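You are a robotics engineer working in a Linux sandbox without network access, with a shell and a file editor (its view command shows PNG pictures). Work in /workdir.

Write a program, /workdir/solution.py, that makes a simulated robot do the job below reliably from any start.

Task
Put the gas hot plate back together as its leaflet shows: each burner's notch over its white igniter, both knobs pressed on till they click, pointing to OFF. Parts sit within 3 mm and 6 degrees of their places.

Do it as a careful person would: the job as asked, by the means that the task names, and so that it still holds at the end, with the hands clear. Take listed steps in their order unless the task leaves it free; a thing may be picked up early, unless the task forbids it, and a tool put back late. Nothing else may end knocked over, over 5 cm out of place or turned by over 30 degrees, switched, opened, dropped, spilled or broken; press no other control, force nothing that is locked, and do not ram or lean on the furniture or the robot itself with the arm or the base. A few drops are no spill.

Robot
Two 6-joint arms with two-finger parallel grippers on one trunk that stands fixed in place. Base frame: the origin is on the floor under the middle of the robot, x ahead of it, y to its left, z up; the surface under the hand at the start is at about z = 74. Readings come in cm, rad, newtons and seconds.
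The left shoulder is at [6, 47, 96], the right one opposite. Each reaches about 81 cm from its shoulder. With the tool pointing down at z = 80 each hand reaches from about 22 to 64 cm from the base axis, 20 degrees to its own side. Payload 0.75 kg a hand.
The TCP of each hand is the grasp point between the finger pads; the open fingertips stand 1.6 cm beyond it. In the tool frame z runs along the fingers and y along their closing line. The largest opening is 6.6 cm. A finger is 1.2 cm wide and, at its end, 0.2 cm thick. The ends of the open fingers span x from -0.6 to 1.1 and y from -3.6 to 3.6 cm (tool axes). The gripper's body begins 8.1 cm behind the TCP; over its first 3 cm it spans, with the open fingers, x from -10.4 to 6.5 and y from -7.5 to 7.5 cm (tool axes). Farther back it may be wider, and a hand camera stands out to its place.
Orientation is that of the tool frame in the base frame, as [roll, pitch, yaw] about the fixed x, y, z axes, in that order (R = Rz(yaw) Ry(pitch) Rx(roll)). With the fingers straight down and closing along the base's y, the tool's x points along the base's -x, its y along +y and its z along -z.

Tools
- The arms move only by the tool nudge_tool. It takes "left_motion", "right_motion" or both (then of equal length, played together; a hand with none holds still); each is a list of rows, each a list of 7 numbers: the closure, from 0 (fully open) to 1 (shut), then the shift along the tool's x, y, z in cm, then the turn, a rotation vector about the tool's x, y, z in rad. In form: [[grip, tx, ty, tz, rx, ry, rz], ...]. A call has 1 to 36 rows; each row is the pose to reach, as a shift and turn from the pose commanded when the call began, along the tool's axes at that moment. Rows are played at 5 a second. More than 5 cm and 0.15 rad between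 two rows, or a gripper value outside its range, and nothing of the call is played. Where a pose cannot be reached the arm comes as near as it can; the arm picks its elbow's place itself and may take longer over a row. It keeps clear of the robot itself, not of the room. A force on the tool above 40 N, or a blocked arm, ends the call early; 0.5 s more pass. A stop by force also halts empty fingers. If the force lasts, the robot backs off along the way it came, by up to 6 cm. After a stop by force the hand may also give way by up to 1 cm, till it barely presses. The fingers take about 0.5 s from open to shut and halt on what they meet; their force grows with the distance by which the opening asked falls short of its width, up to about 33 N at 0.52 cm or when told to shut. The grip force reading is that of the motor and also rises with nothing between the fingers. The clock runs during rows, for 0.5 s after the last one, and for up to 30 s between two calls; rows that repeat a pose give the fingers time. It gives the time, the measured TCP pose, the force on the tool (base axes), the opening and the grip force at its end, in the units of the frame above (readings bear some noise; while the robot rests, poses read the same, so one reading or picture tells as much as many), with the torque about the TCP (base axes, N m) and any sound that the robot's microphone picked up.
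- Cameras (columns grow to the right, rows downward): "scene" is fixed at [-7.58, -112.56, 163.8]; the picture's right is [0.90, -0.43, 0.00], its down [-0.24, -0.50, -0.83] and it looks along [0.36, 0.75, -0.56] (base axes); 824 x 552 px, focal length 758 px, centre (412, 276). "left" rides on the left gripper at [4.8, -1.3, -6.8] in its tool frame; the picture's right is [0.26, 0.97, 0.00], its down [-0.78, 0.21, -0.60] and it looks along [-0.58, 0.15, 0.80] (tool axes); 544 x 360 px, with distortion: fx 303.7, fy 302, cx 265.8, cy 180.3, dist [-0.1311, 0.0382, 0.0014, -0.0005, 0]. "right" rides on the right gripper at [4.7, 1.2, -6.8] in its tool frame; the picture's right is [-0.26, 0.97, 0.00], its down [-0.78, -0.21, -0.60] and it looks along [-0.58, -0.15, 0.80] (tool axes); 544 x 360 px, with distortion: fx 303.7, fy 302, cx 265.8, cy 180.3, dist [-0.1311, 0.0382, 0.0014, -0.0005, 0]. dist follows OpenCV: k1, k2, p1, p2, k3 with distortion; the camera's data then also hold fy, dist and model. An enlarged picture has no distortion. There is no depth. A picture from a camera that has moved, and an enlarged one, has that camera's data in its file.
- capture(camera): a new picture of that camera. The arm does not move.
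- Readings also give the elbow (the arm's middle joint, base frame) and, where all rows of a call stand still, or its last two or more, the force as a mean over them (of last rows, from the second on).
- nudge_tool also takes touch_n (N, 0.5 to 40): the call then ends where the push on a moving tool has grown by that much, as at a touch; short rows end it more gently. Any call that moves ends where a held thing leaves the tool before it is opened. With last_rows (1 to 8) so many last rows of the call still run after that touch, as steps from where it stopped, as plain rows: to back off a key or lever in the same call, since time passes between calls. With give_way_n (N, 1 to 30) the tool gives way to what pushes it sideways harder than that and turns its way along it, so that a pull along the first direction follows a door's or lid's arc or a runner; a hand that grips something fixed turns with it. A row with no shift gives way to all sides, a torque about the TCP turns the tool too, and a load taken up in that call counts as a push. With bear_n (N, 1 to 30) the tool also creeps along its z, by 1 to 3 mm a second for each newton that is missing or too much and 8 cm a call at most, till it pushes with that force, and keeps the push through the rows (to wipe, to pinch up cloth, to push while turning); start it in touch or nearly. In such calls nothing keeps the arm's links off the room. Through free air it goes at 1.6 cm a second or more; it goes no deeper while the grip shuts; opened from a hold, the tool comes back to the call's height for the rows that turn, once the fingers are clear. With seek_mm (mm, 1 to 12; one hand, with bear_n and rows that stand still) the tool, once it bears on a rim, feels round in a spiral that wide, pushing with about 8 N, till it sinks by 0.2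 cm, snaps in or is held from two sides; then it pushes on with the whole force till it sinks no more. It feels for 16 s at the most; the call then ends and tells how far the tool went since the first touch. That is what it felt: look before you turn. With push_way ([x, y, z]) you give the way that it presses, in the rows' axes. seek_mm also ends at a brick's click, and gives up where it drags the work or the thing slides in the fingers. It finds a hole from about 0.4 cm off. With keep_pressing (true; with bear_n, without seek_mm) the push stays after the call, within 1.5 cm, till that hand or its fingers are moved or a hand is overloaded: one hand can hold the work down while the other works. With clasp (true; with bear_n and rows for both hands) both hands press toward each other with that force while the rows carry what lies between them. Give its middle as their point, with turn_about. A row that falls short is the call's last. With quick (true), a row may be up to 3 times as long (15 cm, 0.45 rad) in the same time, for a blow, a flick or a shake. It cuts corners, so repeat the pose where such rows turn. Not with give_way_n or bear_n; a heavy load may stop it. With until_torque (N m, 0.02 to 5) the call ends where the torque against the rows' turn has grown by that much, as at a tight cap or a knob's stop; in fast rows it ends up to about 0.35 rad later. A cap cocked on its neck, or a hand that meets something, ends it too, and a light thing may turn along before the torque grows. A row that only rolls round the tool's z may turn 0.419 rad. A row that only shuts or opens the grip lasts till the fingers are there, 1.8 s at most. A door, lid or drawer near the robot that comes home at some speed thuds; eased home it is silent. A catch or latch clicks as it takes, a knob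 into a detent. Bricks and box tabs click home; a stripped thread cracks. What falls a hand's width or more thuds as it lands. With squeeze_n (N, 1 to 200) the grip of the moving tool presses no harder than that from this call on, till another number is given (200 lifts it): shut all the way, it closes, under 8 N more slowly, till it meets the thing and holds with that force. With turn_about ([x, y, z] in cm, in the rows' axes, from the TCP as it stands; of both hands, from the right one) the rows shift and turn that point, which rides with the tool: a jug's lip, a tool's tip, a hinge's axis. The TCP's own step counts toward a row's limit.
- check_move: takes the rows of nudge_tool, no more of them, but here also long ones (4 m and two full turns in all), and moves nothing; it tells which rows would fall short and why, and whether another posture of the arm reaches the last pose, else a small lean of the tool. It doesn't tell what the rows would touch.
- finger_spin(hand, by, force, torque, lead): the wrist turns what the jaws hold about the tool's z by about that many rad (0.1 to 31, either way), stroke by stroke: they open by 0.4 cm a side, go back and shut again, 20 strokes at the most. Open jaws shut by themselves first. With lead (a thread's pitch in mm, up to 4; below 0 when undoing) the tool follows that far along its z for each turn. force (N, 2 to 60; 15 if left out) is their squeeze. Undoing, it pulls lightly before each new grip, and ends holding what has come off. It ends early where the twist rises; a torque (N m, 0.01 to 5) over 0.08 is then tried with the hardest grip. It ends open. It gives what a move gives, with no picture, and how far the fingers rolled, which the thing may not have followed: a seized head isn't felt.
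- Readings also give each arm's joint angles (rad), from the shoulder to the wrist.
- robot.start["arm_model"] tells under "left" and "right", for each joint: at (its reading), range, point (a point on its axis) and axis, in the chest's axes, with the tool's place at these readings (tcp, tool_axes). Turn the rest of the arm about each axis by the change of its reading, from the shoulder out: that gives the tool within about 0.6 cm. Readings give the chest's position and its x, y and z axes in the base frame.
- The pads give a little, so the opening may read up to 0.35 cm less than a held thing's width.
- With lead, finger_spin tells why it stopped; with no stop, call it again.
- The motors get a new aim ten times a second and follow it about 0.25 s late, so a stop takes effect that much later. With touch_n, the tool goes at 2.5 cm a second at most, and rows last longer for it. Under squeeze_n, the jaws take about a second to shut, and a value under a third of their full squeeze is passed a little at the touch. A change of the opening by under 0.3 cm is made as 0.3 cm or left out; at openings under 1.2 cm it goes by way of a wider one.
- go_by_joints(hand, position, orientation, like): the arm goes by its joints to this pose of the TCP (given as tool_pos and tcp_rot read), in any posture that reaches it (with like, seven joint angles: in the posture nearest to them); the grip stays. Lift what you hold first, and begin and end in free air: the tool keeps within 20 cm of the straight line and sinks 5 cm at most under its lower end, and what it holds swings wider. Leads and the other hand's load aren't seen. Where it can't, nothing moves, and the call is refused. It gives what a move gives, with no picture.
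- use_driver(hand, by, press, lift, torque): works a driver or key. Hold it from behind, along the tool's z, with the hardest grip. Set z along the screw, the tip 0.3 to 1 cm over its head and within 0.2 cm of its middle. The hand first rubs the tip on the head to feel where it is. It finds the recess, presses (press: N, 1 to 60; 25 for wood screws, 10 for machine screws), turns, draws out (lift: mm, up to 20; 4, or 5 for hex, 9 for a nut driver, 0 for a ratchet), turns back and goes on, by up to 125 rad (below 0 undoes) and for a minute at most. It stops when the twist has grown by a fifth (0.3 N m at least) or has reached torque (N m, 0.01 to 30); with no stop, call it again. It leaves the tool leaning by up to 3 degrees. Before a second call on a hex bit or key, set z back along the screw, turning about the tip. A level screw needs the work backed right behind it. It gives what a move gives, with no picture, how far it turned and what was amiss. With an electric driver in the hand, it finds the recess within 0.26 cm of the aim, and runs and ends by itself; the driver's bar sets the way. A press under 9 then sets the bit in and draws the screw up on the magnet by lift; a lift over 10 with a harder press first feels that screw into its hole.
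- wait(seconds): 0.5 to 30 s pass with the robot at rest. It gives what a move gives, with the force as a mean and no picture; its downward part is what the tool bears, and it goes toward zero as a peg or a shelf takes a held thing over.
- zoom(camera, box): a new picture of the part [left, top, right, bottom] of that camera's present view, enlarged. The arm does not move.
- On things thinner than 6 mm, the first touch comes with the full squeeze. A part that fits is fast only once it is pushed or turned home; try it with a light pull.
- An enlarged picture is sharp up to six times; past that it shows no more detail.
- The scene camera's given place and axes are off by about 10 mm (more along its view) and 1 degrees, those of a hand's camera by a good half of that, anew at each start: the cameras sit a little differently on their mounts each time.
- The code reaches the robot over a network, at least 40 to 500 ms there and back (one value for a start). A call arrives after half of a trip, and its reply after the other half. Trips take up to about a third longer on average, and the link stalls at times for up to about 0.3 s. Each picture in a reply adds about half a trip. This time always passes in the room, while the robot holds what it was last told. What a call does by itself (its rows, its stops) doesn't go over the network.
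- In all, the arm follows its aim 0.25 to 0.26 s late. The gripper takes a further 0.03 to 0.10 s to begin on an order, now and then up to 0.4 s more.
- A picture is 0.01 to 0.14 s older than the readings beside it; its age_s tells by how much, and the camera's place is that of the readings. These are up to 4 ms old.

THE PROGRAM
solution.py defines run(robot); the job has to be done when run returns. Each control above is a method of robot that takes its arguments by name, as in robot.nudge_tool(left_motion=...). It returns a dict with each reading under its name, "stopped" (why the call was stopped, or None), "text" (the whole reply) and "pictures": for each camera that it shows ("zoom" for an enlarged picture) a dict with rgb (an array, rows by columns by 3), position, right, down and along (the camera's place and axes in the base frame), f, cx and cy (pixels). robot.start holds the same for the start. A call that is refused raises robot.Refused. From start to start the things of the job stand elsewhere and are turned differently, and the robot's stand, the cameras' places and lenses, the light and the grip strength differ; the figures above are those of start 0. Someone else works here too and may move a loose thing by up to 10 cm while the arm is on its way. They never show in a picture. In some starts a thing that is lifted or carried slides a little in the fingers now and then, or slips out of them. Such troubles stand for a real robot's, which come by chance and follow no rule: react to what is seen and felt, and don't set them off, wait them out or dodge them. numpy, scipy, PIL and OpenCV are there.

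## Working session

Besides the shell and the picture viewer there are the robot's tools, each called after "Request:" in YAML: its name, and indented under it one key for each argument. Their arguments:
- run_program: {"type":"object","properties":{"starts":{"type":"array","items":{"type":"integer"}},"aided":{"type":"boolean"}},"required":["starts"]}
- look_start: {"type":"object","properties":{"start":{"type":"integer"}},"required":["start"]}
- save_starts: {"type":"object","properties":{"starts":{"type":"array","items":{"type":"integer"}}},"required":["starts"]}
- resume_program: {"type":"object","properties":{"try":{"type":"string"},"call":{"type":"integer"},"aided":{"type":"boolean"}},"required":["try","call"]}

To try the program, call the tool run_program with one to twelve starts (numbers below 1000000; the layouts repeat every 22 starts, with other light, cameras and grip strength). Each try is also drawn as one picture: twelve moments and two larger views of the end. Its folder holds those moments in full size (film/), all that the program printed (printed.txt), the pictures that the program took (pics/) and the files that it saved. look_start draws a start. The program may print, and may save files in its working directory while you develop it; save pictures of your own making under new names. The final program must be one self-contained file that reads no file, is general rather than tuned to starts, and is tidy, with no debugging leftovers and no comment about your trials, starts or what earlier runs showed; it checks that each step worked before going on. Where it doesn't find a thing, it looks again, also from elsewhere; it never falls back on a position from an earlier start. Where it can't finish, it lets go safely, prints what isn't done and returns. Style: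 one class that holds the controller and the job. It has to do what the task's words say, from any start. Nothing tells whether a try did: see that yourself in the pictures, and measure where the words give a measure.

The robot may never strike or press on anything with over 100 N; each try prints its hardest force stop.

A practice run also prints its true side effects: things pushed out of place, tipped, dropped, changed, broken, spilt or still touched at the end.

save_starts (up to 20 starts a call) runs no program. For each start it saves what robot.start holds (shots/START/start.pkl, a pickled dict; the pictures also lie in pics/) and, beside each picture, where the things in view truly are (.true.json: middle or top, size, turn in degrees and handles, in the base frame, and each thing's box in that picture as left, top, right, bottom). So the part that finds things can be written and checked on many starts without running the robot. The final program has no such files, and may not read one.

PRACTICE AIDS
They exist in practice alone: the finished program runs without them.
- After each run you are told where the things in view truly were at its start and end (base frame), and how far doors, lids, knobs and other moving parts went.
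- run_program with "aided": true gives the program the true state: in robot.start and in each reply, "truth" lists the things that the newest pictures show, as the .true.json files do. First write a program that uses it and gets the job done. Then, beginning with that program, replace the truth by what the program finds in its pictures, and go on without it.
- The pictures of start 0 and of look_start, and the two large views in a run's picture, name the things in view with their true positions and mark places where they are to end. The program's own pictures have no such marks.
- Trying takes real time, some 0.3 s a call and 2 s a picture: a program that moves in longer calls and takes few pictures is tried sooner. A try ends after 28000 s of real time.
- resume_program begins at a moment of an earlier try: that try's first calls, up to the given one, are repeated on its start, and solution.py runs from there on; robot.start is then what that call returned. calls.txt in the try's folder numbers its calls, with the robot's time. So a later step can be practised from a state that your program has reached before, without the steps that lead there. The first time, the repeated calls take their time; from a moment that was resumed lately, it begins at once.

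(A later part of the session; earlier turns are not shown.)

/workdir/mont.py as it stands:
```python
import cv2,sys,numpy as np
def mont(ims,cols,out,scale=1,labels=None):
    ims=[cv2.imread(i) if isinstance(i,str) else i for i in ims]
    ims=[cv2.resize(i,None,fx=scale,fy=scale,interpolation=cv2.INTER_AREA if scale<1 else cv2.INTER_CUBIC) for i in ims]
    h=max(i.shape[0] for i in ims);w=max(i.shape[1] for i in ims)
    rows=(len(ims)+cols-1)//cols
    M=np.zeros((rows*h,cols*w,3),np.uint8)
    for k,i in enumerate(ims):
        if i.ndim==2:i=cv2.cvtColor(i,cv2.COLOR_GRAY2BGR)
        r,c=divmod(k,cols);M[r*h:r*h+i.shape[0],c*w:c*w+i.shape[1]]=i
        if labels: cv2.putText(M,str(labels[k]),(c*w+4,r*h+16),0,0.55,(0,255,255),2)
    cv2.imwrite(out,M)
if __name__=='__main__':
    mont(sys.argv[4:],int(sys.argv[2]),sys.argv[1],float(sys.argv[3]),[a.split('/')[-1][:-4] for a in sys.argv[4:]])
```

```bash
cd /workdir; cat > xlib.py <<'E'
import numpy as np, cv2, pickle, time
from scipy.spatial.transform import Rotation as Rot
def pose(p,R):
    T=np.eye(4);T[:3,:3]=R;T[:3,3]=p;return T
def rv(v): return Rot.from_rotvec(v).as_matrix()
DOWN=np.diag([-1.,1,-1])
def down(yaw=0,pitch=0,roll=0): return rv([0,0,np.radians(yaw)])@DOWN@rv([0,np.radians(pitch),0])@rv([np.radians(roll),0,0])
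class X:
    def __init__(s,robot):
        s.r=robot;s.last=robot.start;s.cmd={h:s.read(h) for h in('left','right')};s.g={'left':0,'right':0};s.log=[]
    def read(s,h): return pose(s.last[h+'_tool_pos'],Rot.from_euler('xyz',s.last[h+'_tcp_rot']).as_matrix())
    def rows(s,h,Ts,g=None,**kw):
        if g is not None: s.g[h]=g
        I=np.linalg.inv(s.cmd[h]);rows=[]
        for T in Ts:
            D=I@T;rows.append([s.g[h],*map(float,D[:3,3]),*map(float,Rot.from_matrix(D[:3,:3]).as_rotvec())])
        s.last=s.r.nudge_tool(**{h+'_motion':rows},**kw);s.cmd[h]=Ts[-1]
        if s.last['stopped']: print('STOP',s.last['stopped']);s.cmd[h]=s.read(h)
        return s.last
    def go(s,h,p,R,g=None,step=3,hold=1,**kw):
        A=s.cmd[h];p=np.array(p,float);w=Rot.from_matrix(A[:3,:3].T@R).as_rotvec()
        n=int(max(1,np.ceil(np.linalg.norm(p-A[:3,3])/step),np.ceil(np.linalg.norm(w)/0.13)))
        Ts=[pose(A[:3,3]+(p-A[:3,3])*k/n,A[:3,:3]@rv(w*k/n)) for k in range(1,n+1)];Ts+=[Ts[-1]]*hold
        for i in range(0,len(Ts),20): s.rows(h,Ts[i:i+20],g,**kw)
        return s.last
    def shot(s,h,tag,box=None):
        p=s.r.capture(camera=h)['pictures'][h] if box is None else s.r.zoom(camera=h,box=box)['pictures']['zoom']
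        s.log.append(dict(tag=tag,hand=h,pic=p,read={k:v for k,v in s.last.items() if k not in('pictures','text')},cmd=dict(s.cmd)));return p
    def save(s): pickle.dump((s.r.start,s.log),open('log.pkl','wb'))
E
cat xlib.py > solution.py; cat >> solution.py <<'E'
def run(robot):
    x=X(robot)
    x.go('right',[30,-45,105],down())
    h='left'
    x.go(h,[48,3,98],down())
    for g in (0,0.25,0.5,0.75,1,0):
        x.go(h,[48,3,98],down(),g=g,hold=4); x.shot(h,'g%g'%g); print(g,x.last['left_grip_width'],x.last['left_grasp_force'])
        if g==1: x.shot(h,'tipzoom',[180,60,360,180])
    for p,R in [([50,-4,112],down(0,-20)),([52,4,105],down(0,-30)),([52,-10,105],down(0,-30)),([48,4,92],down()),([55,4,90],down()),([46,4,86],down()),([50,-13,92],down()),([55,-13,90],down()),([56,2,95],down(-60)),([56,2,95],down(-90)),([56,4,95],down(45)),([40,4,88],down(0,20)),([48,-5,100],down())]:
        x.go(h,p,R); print(p,x.last['left_tool_pos'],x.last['left_tcp_rot'],x.last['left_joint angles']); x.shot(h,'v')
    x.save()
E
```

```text
(no output)
```

Request:
run_program:
  starts: [0]

```text
start 0: the program ran to its end; ended at 42 s after 41 calls; force stops 0; side effects: hp head big on the floor; picture: runs/005_start0/film.png
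truly, at the start (base frame, cm): gas hot plate middle [56.4, -4.9, 79.1], turned -89.0 degrees; drip pan middle [45.3, 27.5, 75.9], turned 78.0 degrees; large burner middle [34.0, 13.7, 76.2], turned 78.0 degrees; large burner cap middle [34.8, 4.9, 75.8], turned 161.0 degrees; burner grate middle [62.5, 24.9, 76.7], turned 180.0 degrees; drip pan middle [40.7, -43.3, 75.9], turned 106.0 degrees; small burner middle [36.3, -28.5, 76.2], turned -135.0 degrees; small burner cap middle [34.7, -14.4, 75.8], turned 96.0 degrees; burner grate middle [58.4, -38.5, 77.3], turned 89.0 degrees; burner knob middle [37.1, -7.9, 76.5], turned -175.0 degrees; burner knob middle [31.3, -6.6, 76.0], turned 134.0 degrees; hot plate board middle [50.1, -5.0, 74.6], turned -89.0 degrees
truly, at the end (base frame, cm): gas hot plate middle [56.4, -4.9, 79.1], turned -89.0 degrees; drip pan middle [45.3, 27.5, 75.9], turned 78.0 degrees; large burner cap middle [34.8, 4.9, 75.8], turned 161.0 degrees; burner grate middle [62.5, 24.9, 76.7], turned 180.0 degrees; drip pan middle [40.7, -43.3, 75.9], turned 106.0 degrees; small burner middle [36.3, -28.5, 76.2], turned -135.0 degrees; small burner cap middle [34.7, -14.4, 75.8], turned 96.0 degrees; burner grate middle [58.4, -38.5, 77.3], turned 89.0 degrees; burner knob middle [37.1, -7.9, 76.5], turned -175.0 degrees; burner knob middle [31.3, -6.6, 76.0], turned 134.0 degrees; hot plate board middle [50.1, -5.0, 74.6], turned -89.0 degrees
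0 6.59 0.2
0.25 5.0 0.1
0.5 3.31 0.0
0.75 1.69 0.1
1 0.0 25.8
0 6.59 0.1
[50, -4, 112] [40.88, 3.96, 99.97] [3.134, -0.005, -3.142] [0.89, 0.927, 0.0, 0.279, 0.0, 1.944, 0.888]
[52, 4, 105] [40.2, 11.75, 92.46] [3.128, 0.162, 3.135] [0.853, 0.447, 0.0, 1.407, -0.14, 1.196, 0.892]
[52, -10, 105] [40.19, -2.08, 93.73] [-3.138, 0.183, 3.14] [1.012, 0.986, 0.0, 0.391, -0.154, 1.662, 0.99]
[48, 4, 92] [32.01, 11.93, 81.71] [3.122, -0.358, -3.133] [0.82, 0.651, 0.0, 1.477, 0.258, 1.286, 0.717]
[55, 4, 90] [37.98, 11.73, 78.71] [-3.135, -0.34, -3.136] [0.737, 0.82, 0.0, 1.257, 0.241, 1.323, 0.653]
[46, 4, 86] [28.18, 12.14, 76.67] [3.126, -0.356, -3.138] [0.878, 0.679, 0.0, 1.63, 0.297, 1.094, 0.707]
[50, -13, 92] [33.54, -2.72, 81.57] [-3.14, -0.337, -3.138] [0.969, 1.23, 0.0, 0.337, 0.283, 1.759, 0.998]
[55, -13, 90] [33.44, -2.62, 80.64] [3.136, -0.342, -3.136] [0.969, 1.234, 0.0, 0.365, 0.283, 1.738, 0.993]
[56, 2, 95] [35.89, 12.19, 84.25] [-2.831, -0.187, 2.07] [0.759, 0.686, 0.0, 1.314, 0.241, 1.419, -0.356]
[56, 2, 95] [35.93, 12.3, 84.32] [-2.785, -0.008, 1.574] [0.756, 0.681, 0.0, 1.323, 0.239, 1.414, -0.881]
[56, 4, 95] [35.93, 14.16, 84.38] [2.883, -0.249, -2.334] [0.73, 0.639, 0.0, 1.398, 0.236, 1.386, 1.426]
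[40, 4, 88] [18.82, 14.22, 83.55] [3.134, -0.691, -3.131] [0.908, 0.503, 0.0, 1.819, 0.545, 1.33, 0.642]
[48, -5, 100] [30.23, 5.42, 93.03] [-3.131, -0.34, -3.139] [0.929, 0.611, 0.0, 1.136, 0.278, 1.593, 0.909]
```

```bash
cd /workdir; d=$(ls -d runs/* | tail -1); ls $d; python - <<E
import pickle,cv2
from mont import *
st,L=pickle.load(open('$d/log.pkl','rb'))
mont([l['pic']['rgb'][...,::-1] for l in L[:2]+L[4:6]+L[7:]],3,'v/a.png',1,[0,1,4,5]+list(range(7,30)))
E
```

```text
calls.txt
film
film.png
log.pkl
pics
printed.txt
solution.py
```

View /workdir/v/a.png

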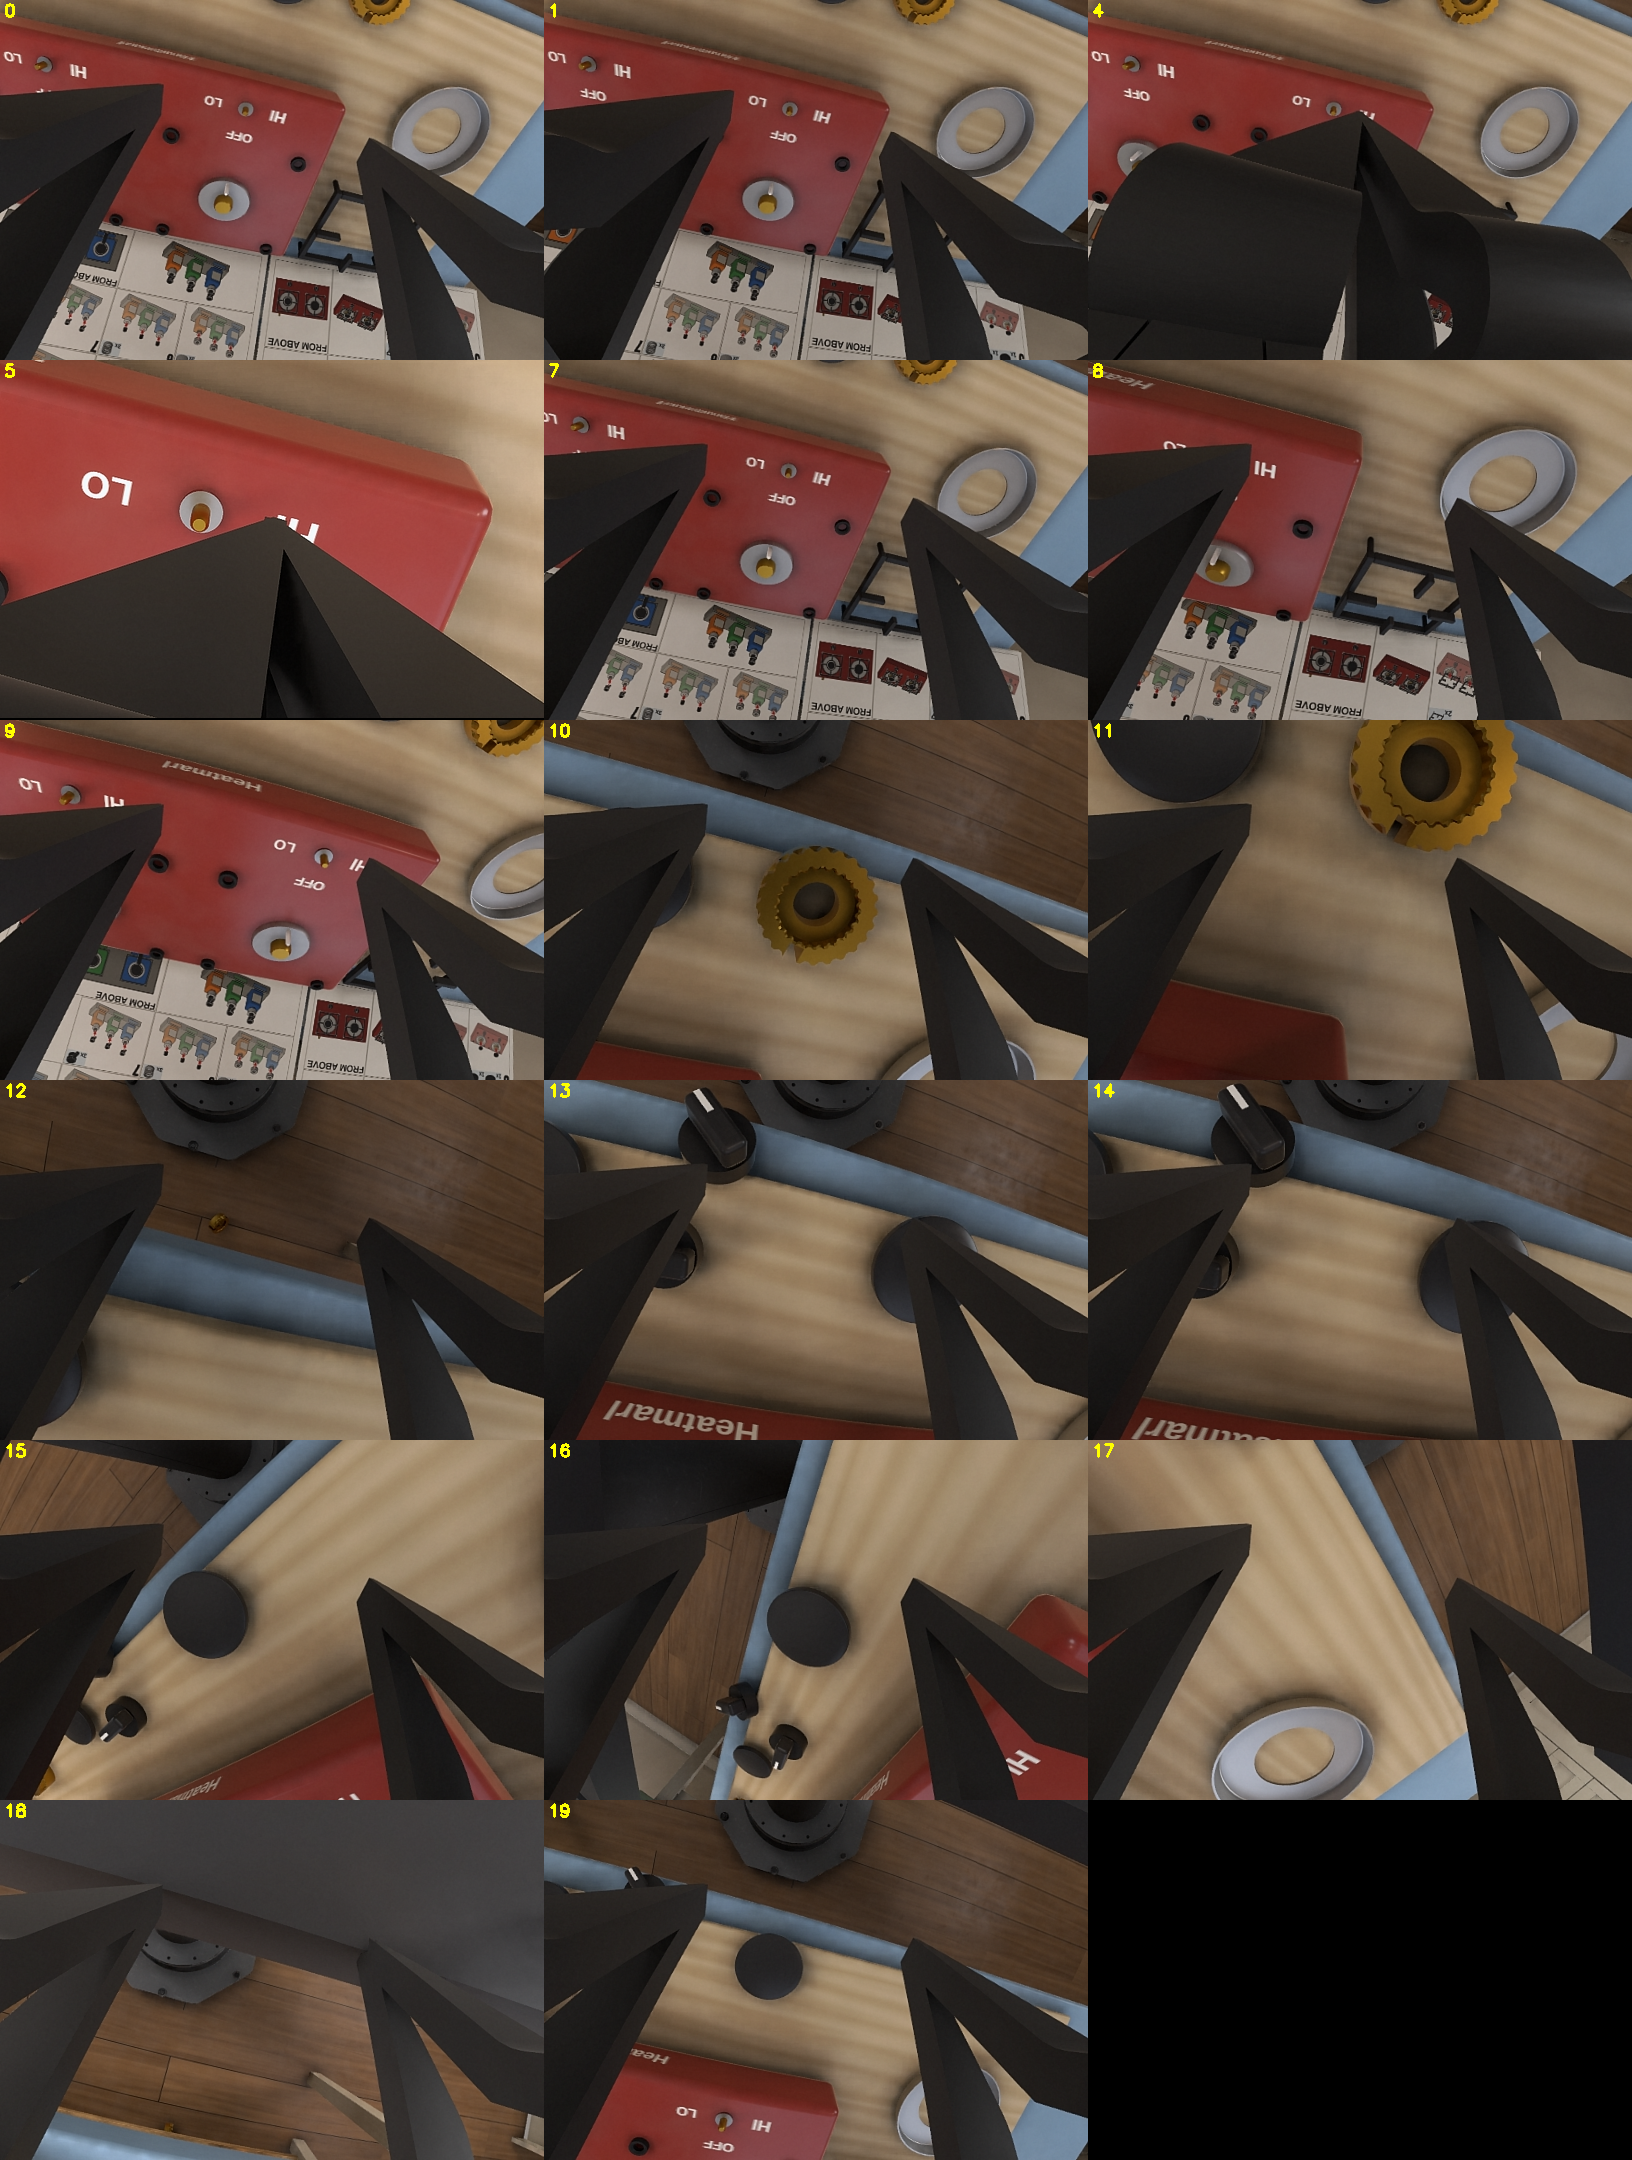

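```bash
cd /workdir; cat > xlib.py <<'E'
import numpy as np, cv2, pickle, time
from scipy.spatial.transform import Rotation as Rot
inv=np.linalg.inv
def pose(p,R):
    T=np.eye(4);T[:3,:3]=R;T[:3,3]=p;return T
def rv(v): return Rot.from_rotvec(v).as_matrix()
def Rz(a): return rv([0,0,a])
def Ry(a): return rv([0,a,0])
def Rx(a): return rv([a,0,0])
DOWN=np.diag([-1.,1,-1])
def down(yaw=0,lean=0,roll=0):
    "lean>0: fingers point toward heading yaw (camera underneath)"
    return Rz(np.radians(yaw))@Ry(-np.radians(lean))@DOWN@Rx(np.radians(roll))
SH={'left':np.array([6,47,96.]),'right':np.array([6,-47,96.])}
SG={'left':-1,'right':1}
L1=np.hypot(30,6);A1=np.arctan2(6,30);L2=30.;L3=20.
LO=np.array([-3.054,-1.815,0.035,-3.054,-1.8326,-3.054]);HI=np.array([3.054,1.2217,3.1067,3.054,2.199,3.054])
def fk(h,q):
    s=SG[h];R=Rz(s*q[0])@Ry(q[1]);p=SH[h]+R@[6,0,30];R=R@Ry(q[2]);p=p+R@[0,0,30]
    R=R@Rz(s*q[3])@Ry(q[4])@Rz(s*q[5]);return pose(p+R@[0,0,L3],R)
def ik(h,T,flip=False):
    s=SG[h];w=T[:3,3]-L3*T[:3,2]-SH[h];d=np.linalg.norm(w)
    if d>60.45: return None
    az=np.arctan2(w[1],w[0]);e=np.pi-np.arccos((L1**2+L2**2-d*d)/(2*L1*L2))
    q1=np.arctan2(np.hypot(w[0],w[1]),w[2])-np.arccos((L1**2+d*d-L2**2)/(2*L1*d))-A1;q2=e+A1
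    M=(Rz(az)@Ry(q1+q2)).T@T[:3,:3]
    sg=-1 if flip else 1
    q4=sg*np.arccos(np.clip(M[2,2],-1,1));q3=np.arctan2(sg*M[1,2],sg*M[0,2]);q5=np.arctan2(sg*M[2,1],-sg*M[2,0])
    q=np.array([s*az,q1,q2,s*q3,q4,s*q5])
    return q if (q>LO+0.02).all() and (q<HI-0.02).all() else None
def joints(r,h): return np.array(r[h+'_joint angles'])[[0,1,3,4,5,6]]
def readT(r,h): return pose(r[h+'_tool_pos'],Rot.from_euler('xyz',r[h+'_tcp_rot']).as_matrix())
class X:
    def __init__(s,robot):
        s.r=robot;s.last=robot.start;s.cmd={h:s.read(h) for h in('left','right')};s.g={'left':0,'right':0};s.log=[]
    def read(s,h): return readT(s.last,h)
    def rows(s,h,Ts,g=None,**kw):
        if g is not None: s.g[h]=g
        I=np.linalg.inv(s.cmd[h]);rows=[]
        for T in Ts:
            D=I@T;rows.append([s.g[h],*map(float,D[:3,3]),*map(float,Rot.from_matrix(D[:3,:3]).as_rotvec())])
        s.last=s.r.nudge_tool(**{h+'_motion':rows},**kw);s.cmd[h]=Ts[-1]
        if s.last['stopped']: print('STOP',s.last['stopped']);s.cmd[h]=s.read(h)
        return s.last
    def go(s,h,p,R,g=None,step=3,hold=1,**kw):
        A=s.cmd[h];p=np.array(p,float);w=Rot.from_matrix(A[:3,:3].T@R).as_rotvec()
        if ik(h,pose(p,R)) is None: print('unreachable',p);return None
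        qa,qb=ik(h,A),ik(h,pose(p,R))
        n=int(max(1,np.ceil(np.linalg.norm(p-A[:3,3])/step),np.ceil(np.abs(qb-qa).sum()/0.13)))
        Ts=[fk(h,qa+(qb-qa)*k/n) for k in range(1,n+1)];Ts+=[Ts[-1]]*hold
        for i in range(0,len(Ts),20): s.rows(h,Ts[i:i+20],g,**kw)
        return s.last
    def shot(s,h,tag,box=None):
        p=s.r.capture(camera=h)['pictures'][h] if box is None else s.r.zoom(camera=h,box=box)['pictures']['zoom']
        s.log.append(dict(tag=tag,hand=h,pic=p,read={k:v for k,v in s.last.items() if k not in('pictures','text')},cmd=dict(s.cmd)));return p
    def save(s): pickle.dump((s.r.start,s.log),open('log.pkl','wb'))
E
python - <<'E'
from xlib import *
np.set_printoptions(precision=3,suppress=True)
st,L=pickle.load(open('runs/005_start0/log.pkl','rb'))
for l in L[6:]:
  for h in('left','right')[:1+(l is L[6])]:
    q=joints(l['read'],h);T=readT(l['read'],h);D=inv(T)@fk(h,q)
    print(h,D[:3,3],Rot.from_matrix(D[:3,:3]).as_rotvec(),None if ik(h,T) is None else ik(h,T)-q)
for s in range(0,40,8):
    d=pickle.load(open(f'shots/{s}/start.pkl','rb'))
    for h in ('left','right'):
        p=d['pictures'][h];C=pose(p['position'],np.c_[p['right'],p['down'],p['along']]);M=inv(readT(d,h))@C
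        print(s,h,M[:3,3],Rot.from_matrix(M[:3,:3]).as_rotvec(),p['f'],p['fy'],p['cx'],p['cy'],p['dist'],p['rgb'].shape, d['arm_model'][h]['point'][1])
    print(d['pictures']['scene']['f'],d['pictures']['scene']['rgb'].shape,d['pictures']['scene'].get('dist'))
E
```

```text
left [ 0.035 -0.019  0.118] [-0.002  0.003  0.002] None
right [-0.04  -0.     0.037] [-0.     0.001 -0.001] [ 0.    -0.002  0.    -0.     0.001  0.002]
left [-0.024 -0.052  0.058] [0.001 0.    0.002] None
left [-0.006 -0.001  0.128] [-0.002  0.002  0.001] [ 0.    -0.004  0.002 -0.    -0.001  0.001]
left [-0.075  0.023  0.073] [ 0.    -0.001 -0.002] [ 0.001 -0.001  0.     0.     0.001 -0.001]
left [-0.021  0.018  0.066] [-0.001  0.001  0.001] [ 0.    -0.001 -0.     0.     0.     0.002]
left [-0.034 -0.031  0.011] [0.    0.001 0.001] [ 0.    -0.002  0.004 -0.001 -0.002  0.001]
left [-0.046 -0.052  0.01 ] [ 0.002 -0.     0.   ] [ 0.    -0.001  0.002 -0.001  0.001  0.001]
left [ 0.026 -0.05  -0.03 ] [ 0.001 -0.001  0.002] None
left [ 0.011 -0.009  0.078] [0.    0.001 0.001] None
left [-0.058 -0.009  0.031] [-0.001 -0.     0.003] [-0.001 -0.002  0.002  0.     0.     0.002]
left [0.045 0.047 0.104] [ 0.001  0.003 -0.   ] [ 0.    -0.003  0.001  0.001 -0.001  0.001]
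left [ 0.06  -0.024  0.104] [-0.002  0.     0.002] [-0.002 -0.003  0.001 -0.001 -0.     0.001]
left [-0.046 -0.055 -0.002] [0.001 0.001 0.001] [ 0.001 -0.002  0.003 -0.001 -0.001  0.002]
left [-0.023 -0.036  0.003] [0.    0.    0.003] [ 0.    -0.002  0.003 -0.    -0.001  0.003]
0 left [ 4.886 -1.241 -6.862] [-0.543 -0.419  1.265] 303.7 302.0 265.8 180.3 [-0.131  0.038  0.001 -0.001  0.   ] (360, 544, 3) [6.0, 47.0, 0.0]
0 right [ 4.751  1.23  -6.841] [-0.45  -0.583  1.76 ] 303.7 302.0 265.8 180.3 [-0.131  0.038  0.001 -0.001  0.   ] (360, 544, 3) [6.0, -47.0, 0.0]
758.3 (552, 824, 3) None
8 left [ 4.865 -1.316 -6.81 ] [-0.543 -0.419  1.265] 303.7 302.0 265.8 180.3 [-0.131  0.038  0.001 -0.001  0.   ] (360, 544, 3) [6.0, 47.0, 0.0]
8 right [ 4.746  1.169 -6.847] [-0.447 -0.582  1.761] 303.7 302.0 265.8 180.3 [-0.131  0.038  0.001 -0.001  0.   ] (360, 544, 3) [6.0, -47.0, 0.0]
596.6 (552, 824, 3) None
16 left [ 4.671 -1.137 -6.813] [-0.546 -0.42   1.266] 303.7 302.0 265.8 180.3 [-0.131  0.038  0.001 -0.001  0.   ] (360, 544, 3) [6.0, 47.0, 0.0]
16 right [ 4.777  1.303 -6.848] [-0.45  -0.583  1.761] 303.7 302.0 265.8 180.3 [-0.131  0.038  0.001 -0.001  0.   ] (360, 544, 3) [6.0, -47.0, 0.0]
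758.3 (552, 824, 3) None
24 left [ 4.849 -1.322 -6.865] [-0.545 -0.418  1.265] 303.7 302.0 265.8 180.3 [-0.131  0.038  0.001 -0.001  0.   ] (360, 544, 3) [6.0, 47.0, 0.0]
24 right [ 4.733  1.225 -6.83 ] [-0.448 -0.582  1.76 ] 303.7 302.0 265.8 180.3 [-0.131  0.038  0.001 -0.001  0.   ] (360, 544, 3) [6.0, -47.0, 0.0]
614.0 (552, 824, 3) None
32 left [ 4.724 -1.413 -6.835] [-0.543 -0.417  1.264] 303.7 302.0 265.8 180.3 [-0.131  0.038  0.001 -0.001  0.   ] (360, 544, 3) [6.0, 47.0, 0.0]
32 right [ 4.719  1.235 -6.825] [-0.448 -0.58   1.759] 303.7 302.0 265.8 180.3 [-0.131  0.038  0.001 -0.001  0.   ] (360, 544, 3) [6.0, -47.0, 0.0]
758.3 (552, 824, 3) None
```

```bash
cd /workdir; cat xlib.py > solution.py; cat >> solution.py <<'E'
def run(robot):
    x=X(robot);rng=np.random.default_rng(int(abs(robot.start['left_tool_pos'][0])*100))
    HP=np.array([t['centre'] for t in robot.start['truth'] if t['name']=='gas hot plate'][0])
    for h,o in (('left','right'),('right','left')):
        sg=-SG[h]
        x.go(o,[30,-45*sg,108],down())
        x.go(h,[40,HP[1]+12*sg,100],down())
        for g in (0,0.15,0.3,0.5,0.7,0.85,1,0):
            x.go(h,x.cmd[h][:3,3],down(),g=g,hold=4); x.shot(h,'g%g'%g)
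            if g in(0,0.5):
                x.shot(h,'gz',[60,40,260,170]); x.shot(h,'gz',[280,60,480,190])
        n=0
        while n<30:
            tgt=HP+[rng.uniform(-8,4),sg*rng.uniform(0,12),2]
            lean=rng.uniform(0,38)*(1 if n<15 else -1);yaw=-sg*rng.uniform(-50,90)+(0 if n<15 else 180)
            R=down(yaw,lean,rng.uniform(-8,8))
            d=R@np.array([-0.45,0,0.9]);cam=tgt-d*rng.uniform(16,36);p=cam-R@[4.8,0,-6.8]
            q=ik(h,pose(p,R))
            if q is None or p[2]<90 or p[0]>HP[0]+3 or p[0]<28 or d[2]>-0.6: continue
            if n>=15 and q[5]<0: continue
            n+=1
            P=x.cmd[h][:3,3]
            x.go(h,p,R); x.shot(h,'v')
    x.save()
E
```

```text
(no output)
```

Request:
run_program:
  starts: [0,4,5]
  aided: true

```text
start 0: the program ran to its end; ended at 283 s after 183 calls; force stops 0; side effects: none; picture: runs/006_start0/film.png
truly, at the start (base frame, cm): gas hot plate middle [56.4, -4.9, 79.1], turned -89.0 degrees; drip pan middle [45.3, 27.5, 75.9], turned 78.0 degrees; large burner middle [34.0, 13.7, 76.2], turned 78.0 degrees; large burner cap middle [34.8, 4.9, 75.8], turned 161.0 degrees; burner grate middle [62.5, 24.9, 76.7], turned 180.0 degrees; drip pan middle [40.7, -43.3, 75.9], turned 106.0 degrees; small burner middle [36.3, -28.5, 76.2], turned -135.0 degrees; small burner cap middle [34.7, -14.4, 75.8], turned 96.0 degrees; burner grate middle [58.4, -38.5, 77.3], turned 89.0 degrees; burner knob middle [37.1, -7.9, 76.5], turned -175.0 degrees; burner knob middle [31.3, -6.6, 76.0], turned 134.0 degrees; hot plate board middle [50.1, -5.0, 74.6], turned -89.0 degrees
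truly, at the end (base frame, cm): gas hot plate middle [56.4, -4.9, 79.1], turned -89.0 degrees; drip pan middle [45.3, 27.5, 75.9], turned 78.0 degrees; large burner middle [34.0, 13.7, 76.2], turned 78.0 degrees; large burner cap middle [34.8, 4.9, 75.8], turned 161.0 degrees; burner grate middle [62.5, 24.9, 76.7], turned 180.0 degrees; drip pan middle [40.7, -43.3, 75.9], turned 106.0 degrees; small burner middle [36.3, -28.5, 76.2], turned -135.0 degrees; small burner cap middle [34.7, -14.4, 75.8], turned 96.0 degrees; burner grate middle [58.4, -38.5, 77.3], turned 89.0 degrees; burner knob middle [37.1, -7.9, 76.5], turned -175.0 degrees; burner knob middle [31.3, -6.6, 76.0], turned 134.0 degrees; hot plate board middle [50.1, -5.0, 74.6], turned -89.0 degrees; soap dispenser leaflet middle [81.9, -7.0, 87.3], turned -90.0 degrees

start 4: the program ran to its end; ended at 322 s after 189 calls; force stops 0; side effects: none; picture: runs/006_start4/film.png
truly, at the start (base frame, cm): gas hot plate middle [52.8, -5.6, 79.1], turned -89.0 degrees; drip pan middle [33.7, 29.7, 75.9], turned -113.0 degrees; large burner middle [34.1, 13.0, 76.2], turned -129.0 degrees; large burner cap middle [34.3, 4.0, 75.8], turned -89.0 degrees; burner grate middle [51.3, 30.6, 77.3], turned -88.0 degrees; drip pan middle [38.2, -39.1, 75.9], turned 102.0 degrees; small burner middle [31.8, -27.5, 76.2], turned -35.0 degrees; small burner cap middle [29.4, -17.0, 75.8], turned 155.0 degrees; burner grate middle [55.8, -36.5, 77.3], turned -89.0 degrees; burner knob middle [27.4, 2.3, 76.0], turned -89.0 degrees; burner knob middle [27.8, -3.8, 76.0], turned 160.0 degrees; hot plate board middle [46.6, -5.7, 74.6], turned -89.0 degrees
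truly, at the end (base frame, cm): gas hot plate middle [52.8, -5.6, 79.1], turned -89.0 degrees; drip pan middle [33.7, 29.7, 75.9], turned -113.0 degrees; large burner middle [34.1, 13.0, 76.2], turned -129.0 degrees; large burner cap middle [34.3, 4.0, 75.8], turned -89.0 degrees; burner grate middle [51.3, 30.6, 77.3], turned -88.0 degrees; drip pan middle [38.2, -39.1, 75.9], turned 102.0 degrees; small burner middle [31.8, -27.5, 76.2], turned -35.0 degrees; small burner cap middle [29.4, -17.0, 75.8], turned 155.0 degrees; burner grate middle [55.8, -36.5, 77.3], turned -89.0 degrees; burner knob middle [27.4, 2.3, 76.0], turned -89.0 degrees; burner knob middle [27.8, -3.8, 76.0], turned 160.0 degrees; hot plate board middle [46.6, -5.7, 74.6], turned -89.0 degrees; soap dispenser leaflet middle [76.9, -12.0, 87.3], turned -90.0 degrees

start 5: the program ran to its end; ended at 324 s after 191 calls; force stops 0; side effects: none; picture: runs/006_start5/film.png
truly, at the start (base frame, cm): gas hot plate middle [52.6, 1.1, 79.1], turned -89.0 degrees; drip pan middle [32.3, 36.9, 75.9], turned 123.0 degrees; large burner middle [34.5, 18.9, 76.2], turned -14.0 degrees; large burner cap middle [34.2, 10.9, 75.8], turned -89.0 degrees; burner grate middle [55.3, 34.8, 77.3], turned -116.0 degrees; drip pan middle [32.8, -33.9, 75.9], turned -121.0 degrees; small burner middle [31.5, -18.1, 76.2], turned 59.0 degrees; small burner cap middle [31.3, -10.3, 75.8], turned -16.0 degrees; burner grate middle [55.9, -39.2, 76.7], turned 15.0 degrees; burner knob middle [33.2, 3.8, 76.5], turned 7.0 degrees; burner knob middle [34.3, -3.5, 76.5], turned -19.0 degrees; hot plate board middle [46.3, 1.1, 74.6], turned -89.0 degrees
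truly, at the end (base frame, cm): gas hot plate middle [52.6, 1.1, 79.1], turned -89.0 degrees; drip pan middle [32.3, 36.9, 75.9], turned 123.0 degrees; large burner middle [34.5, 18.9, 76.2], turned -14.0 degrees; large burner cap middle [34.2, 10.9, 75.8], turned -89.0 degrees; burner grate middle [55.3, 34.8, 77.3], turned -116.0 degrees; drip pan middle [32.8, -33.9, 75.9], turned -121.0 degrees; small burner middle [31.5, -18.1, 76.2], turned 59.0 degrees; small burner cap middle [31.3, -10.3, 75.8], turned -16.0 degrees; burner grate middle [55.9, -39.2, 76.7], turned 15.0 degrees; burner knob middle [33.2, 3.8, 76.5], turned 7.0 degrees; burner knob middle [34.3, -3.5, 76.5], turned -19.0 degrees; hot plate board middle [46.3, 1.1, 74.6], turned -89.0 degrees; soap dispenser leaflet middle [76.9, -2.0, 87.3], turned -90.0 degrees
```

```bash
cd /workdir; ls runs; d=$(ls -d runs/*start0 | tail -1); python - <<E
import pickle,cv2
from mont import *
st,L=pickle.load(open('$d/log.pkl','rb'))
I=[i for i,l in enumerate(L) if l['tag']=='v'][:30]
mont([L[i]['pic']['rgb'][...,::-1] for i in I],5,'v/a.png',0.6,I)
print(st['truth'][:2])
E
```

```text
003_start1
004_start0
005_start0
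006_start0
006_start4
006_start5
[{'name': 'gas hot plate', 'centre': [56.4, -4.9, 79.1], 'size': [38.0, 23.6, 7.9], 'yaw': -89.0, 'tilt': 0, 'foot_top_z': [75.2, 83.1]}, {'name': 'drip pan', 'centre': [45.3, 27.5, 75.9], 'size': [12.1, 11.8, 1.5], 'yaw': 78.0, 'tilt': 0, 'foot_top_z': [75.2, 76.7]}]
```

View /workdir/v/a.png

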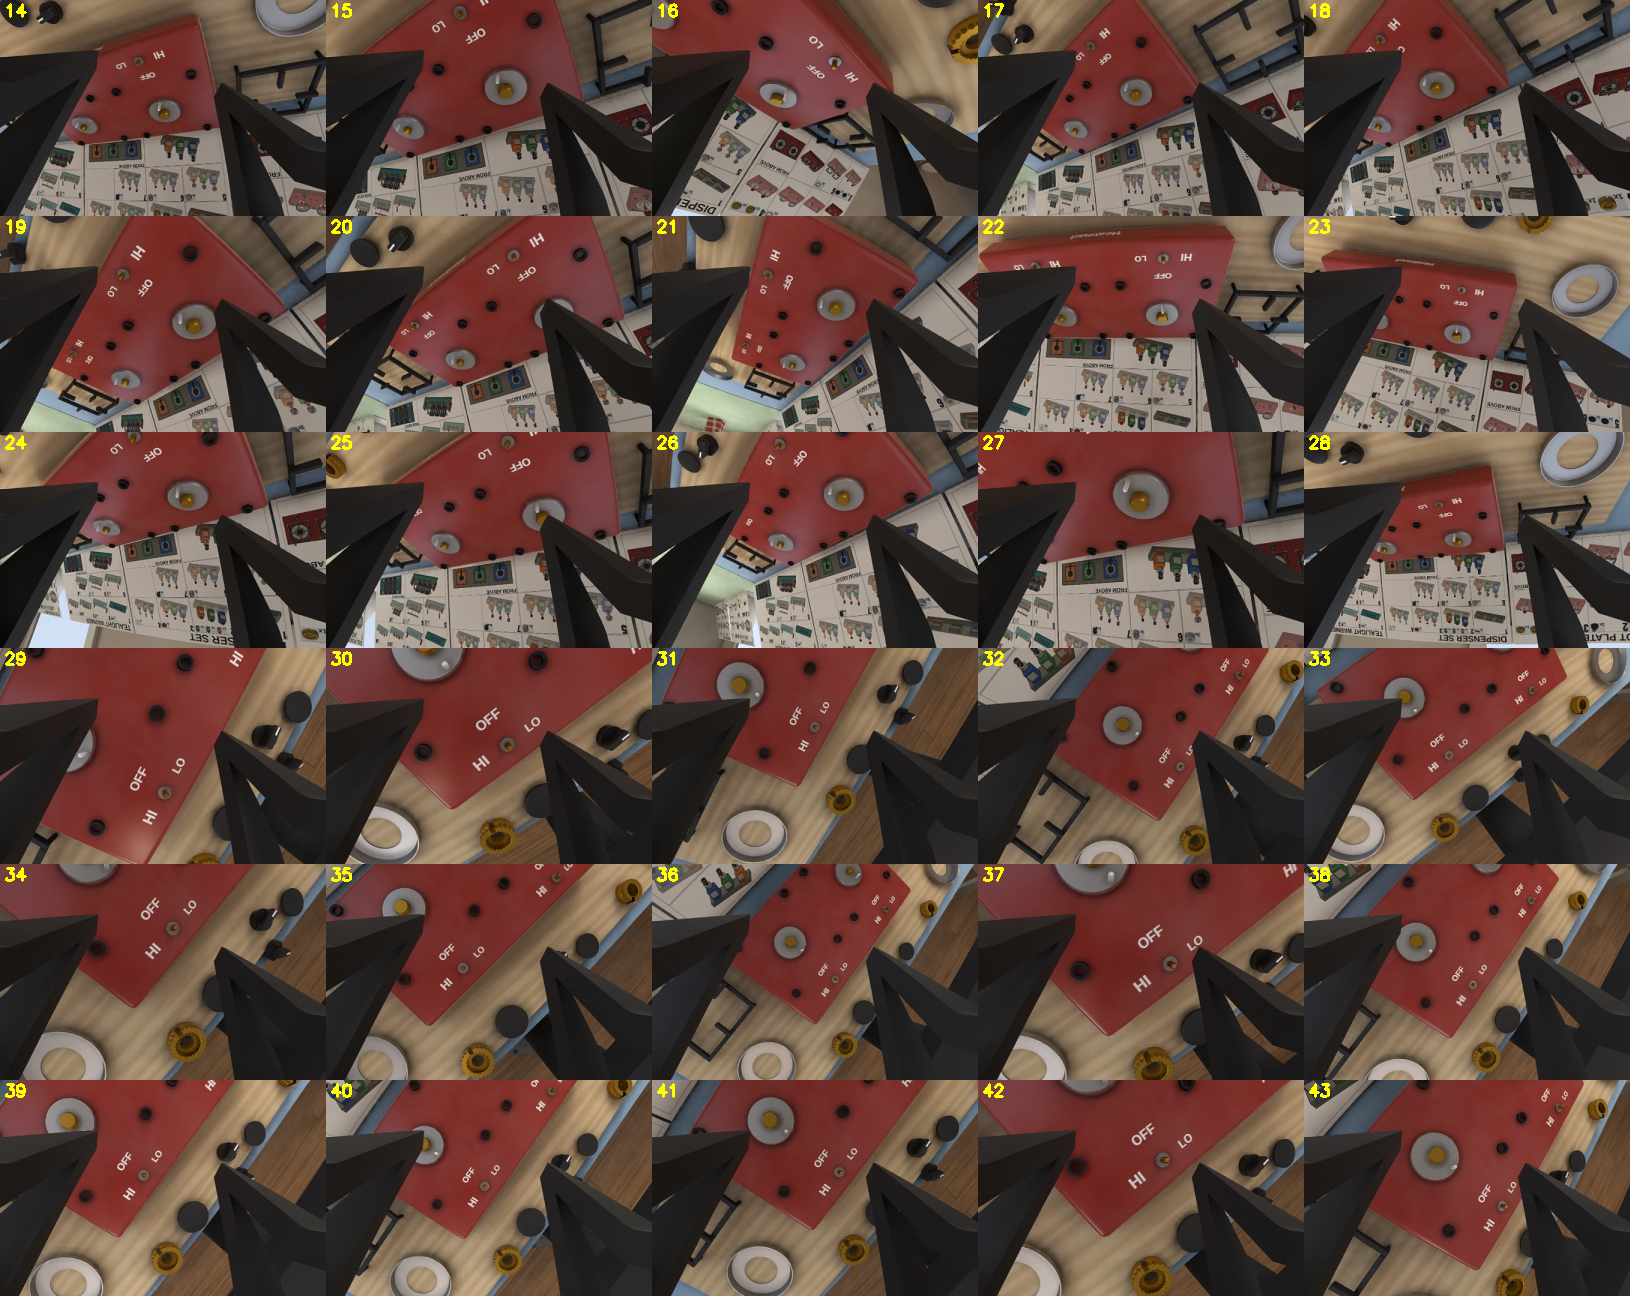

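```bash
cd /workdir; python - <<E
import pickle,cv2
from mont import *
st,L=pickle.load(open('runs/006_start0/log.pkl','rb'))
I=[i for i,l in enumerate(L) if l['tag']!='v' and l['hand']=='left']
print([(i,L[i]['tag'],L[i]['read']['left_grip_width']) for i in I])
def g(im): return (255*(im/255.)**0.5).astype(np.uint8)[...,::-1]
mont([g(L[i]['pic']['rgb']) for i in (0,5,8,9,1,2)],2,'v/a.png',1.5,(0,5,8,9,1,2))
E
```

```text
[(0, 'g0', 6.59), (1, 'gz', 6.59), (2, 'gz', 6.59), (3, 'g0.15', 5.62), (4, 'g0.3', 4.61), (5, 'g0.5', 3.31), (6, 'gz', 3.31), (7, 'gz', 3.31), (8, 'g0.7', 2.02), (9, 'g0.85', 1.01), (10, 'g1', 0.0), (11, 'g0', 6.59), (12, 'gz', 6.59), (13, 'gz', 6.59)]
```

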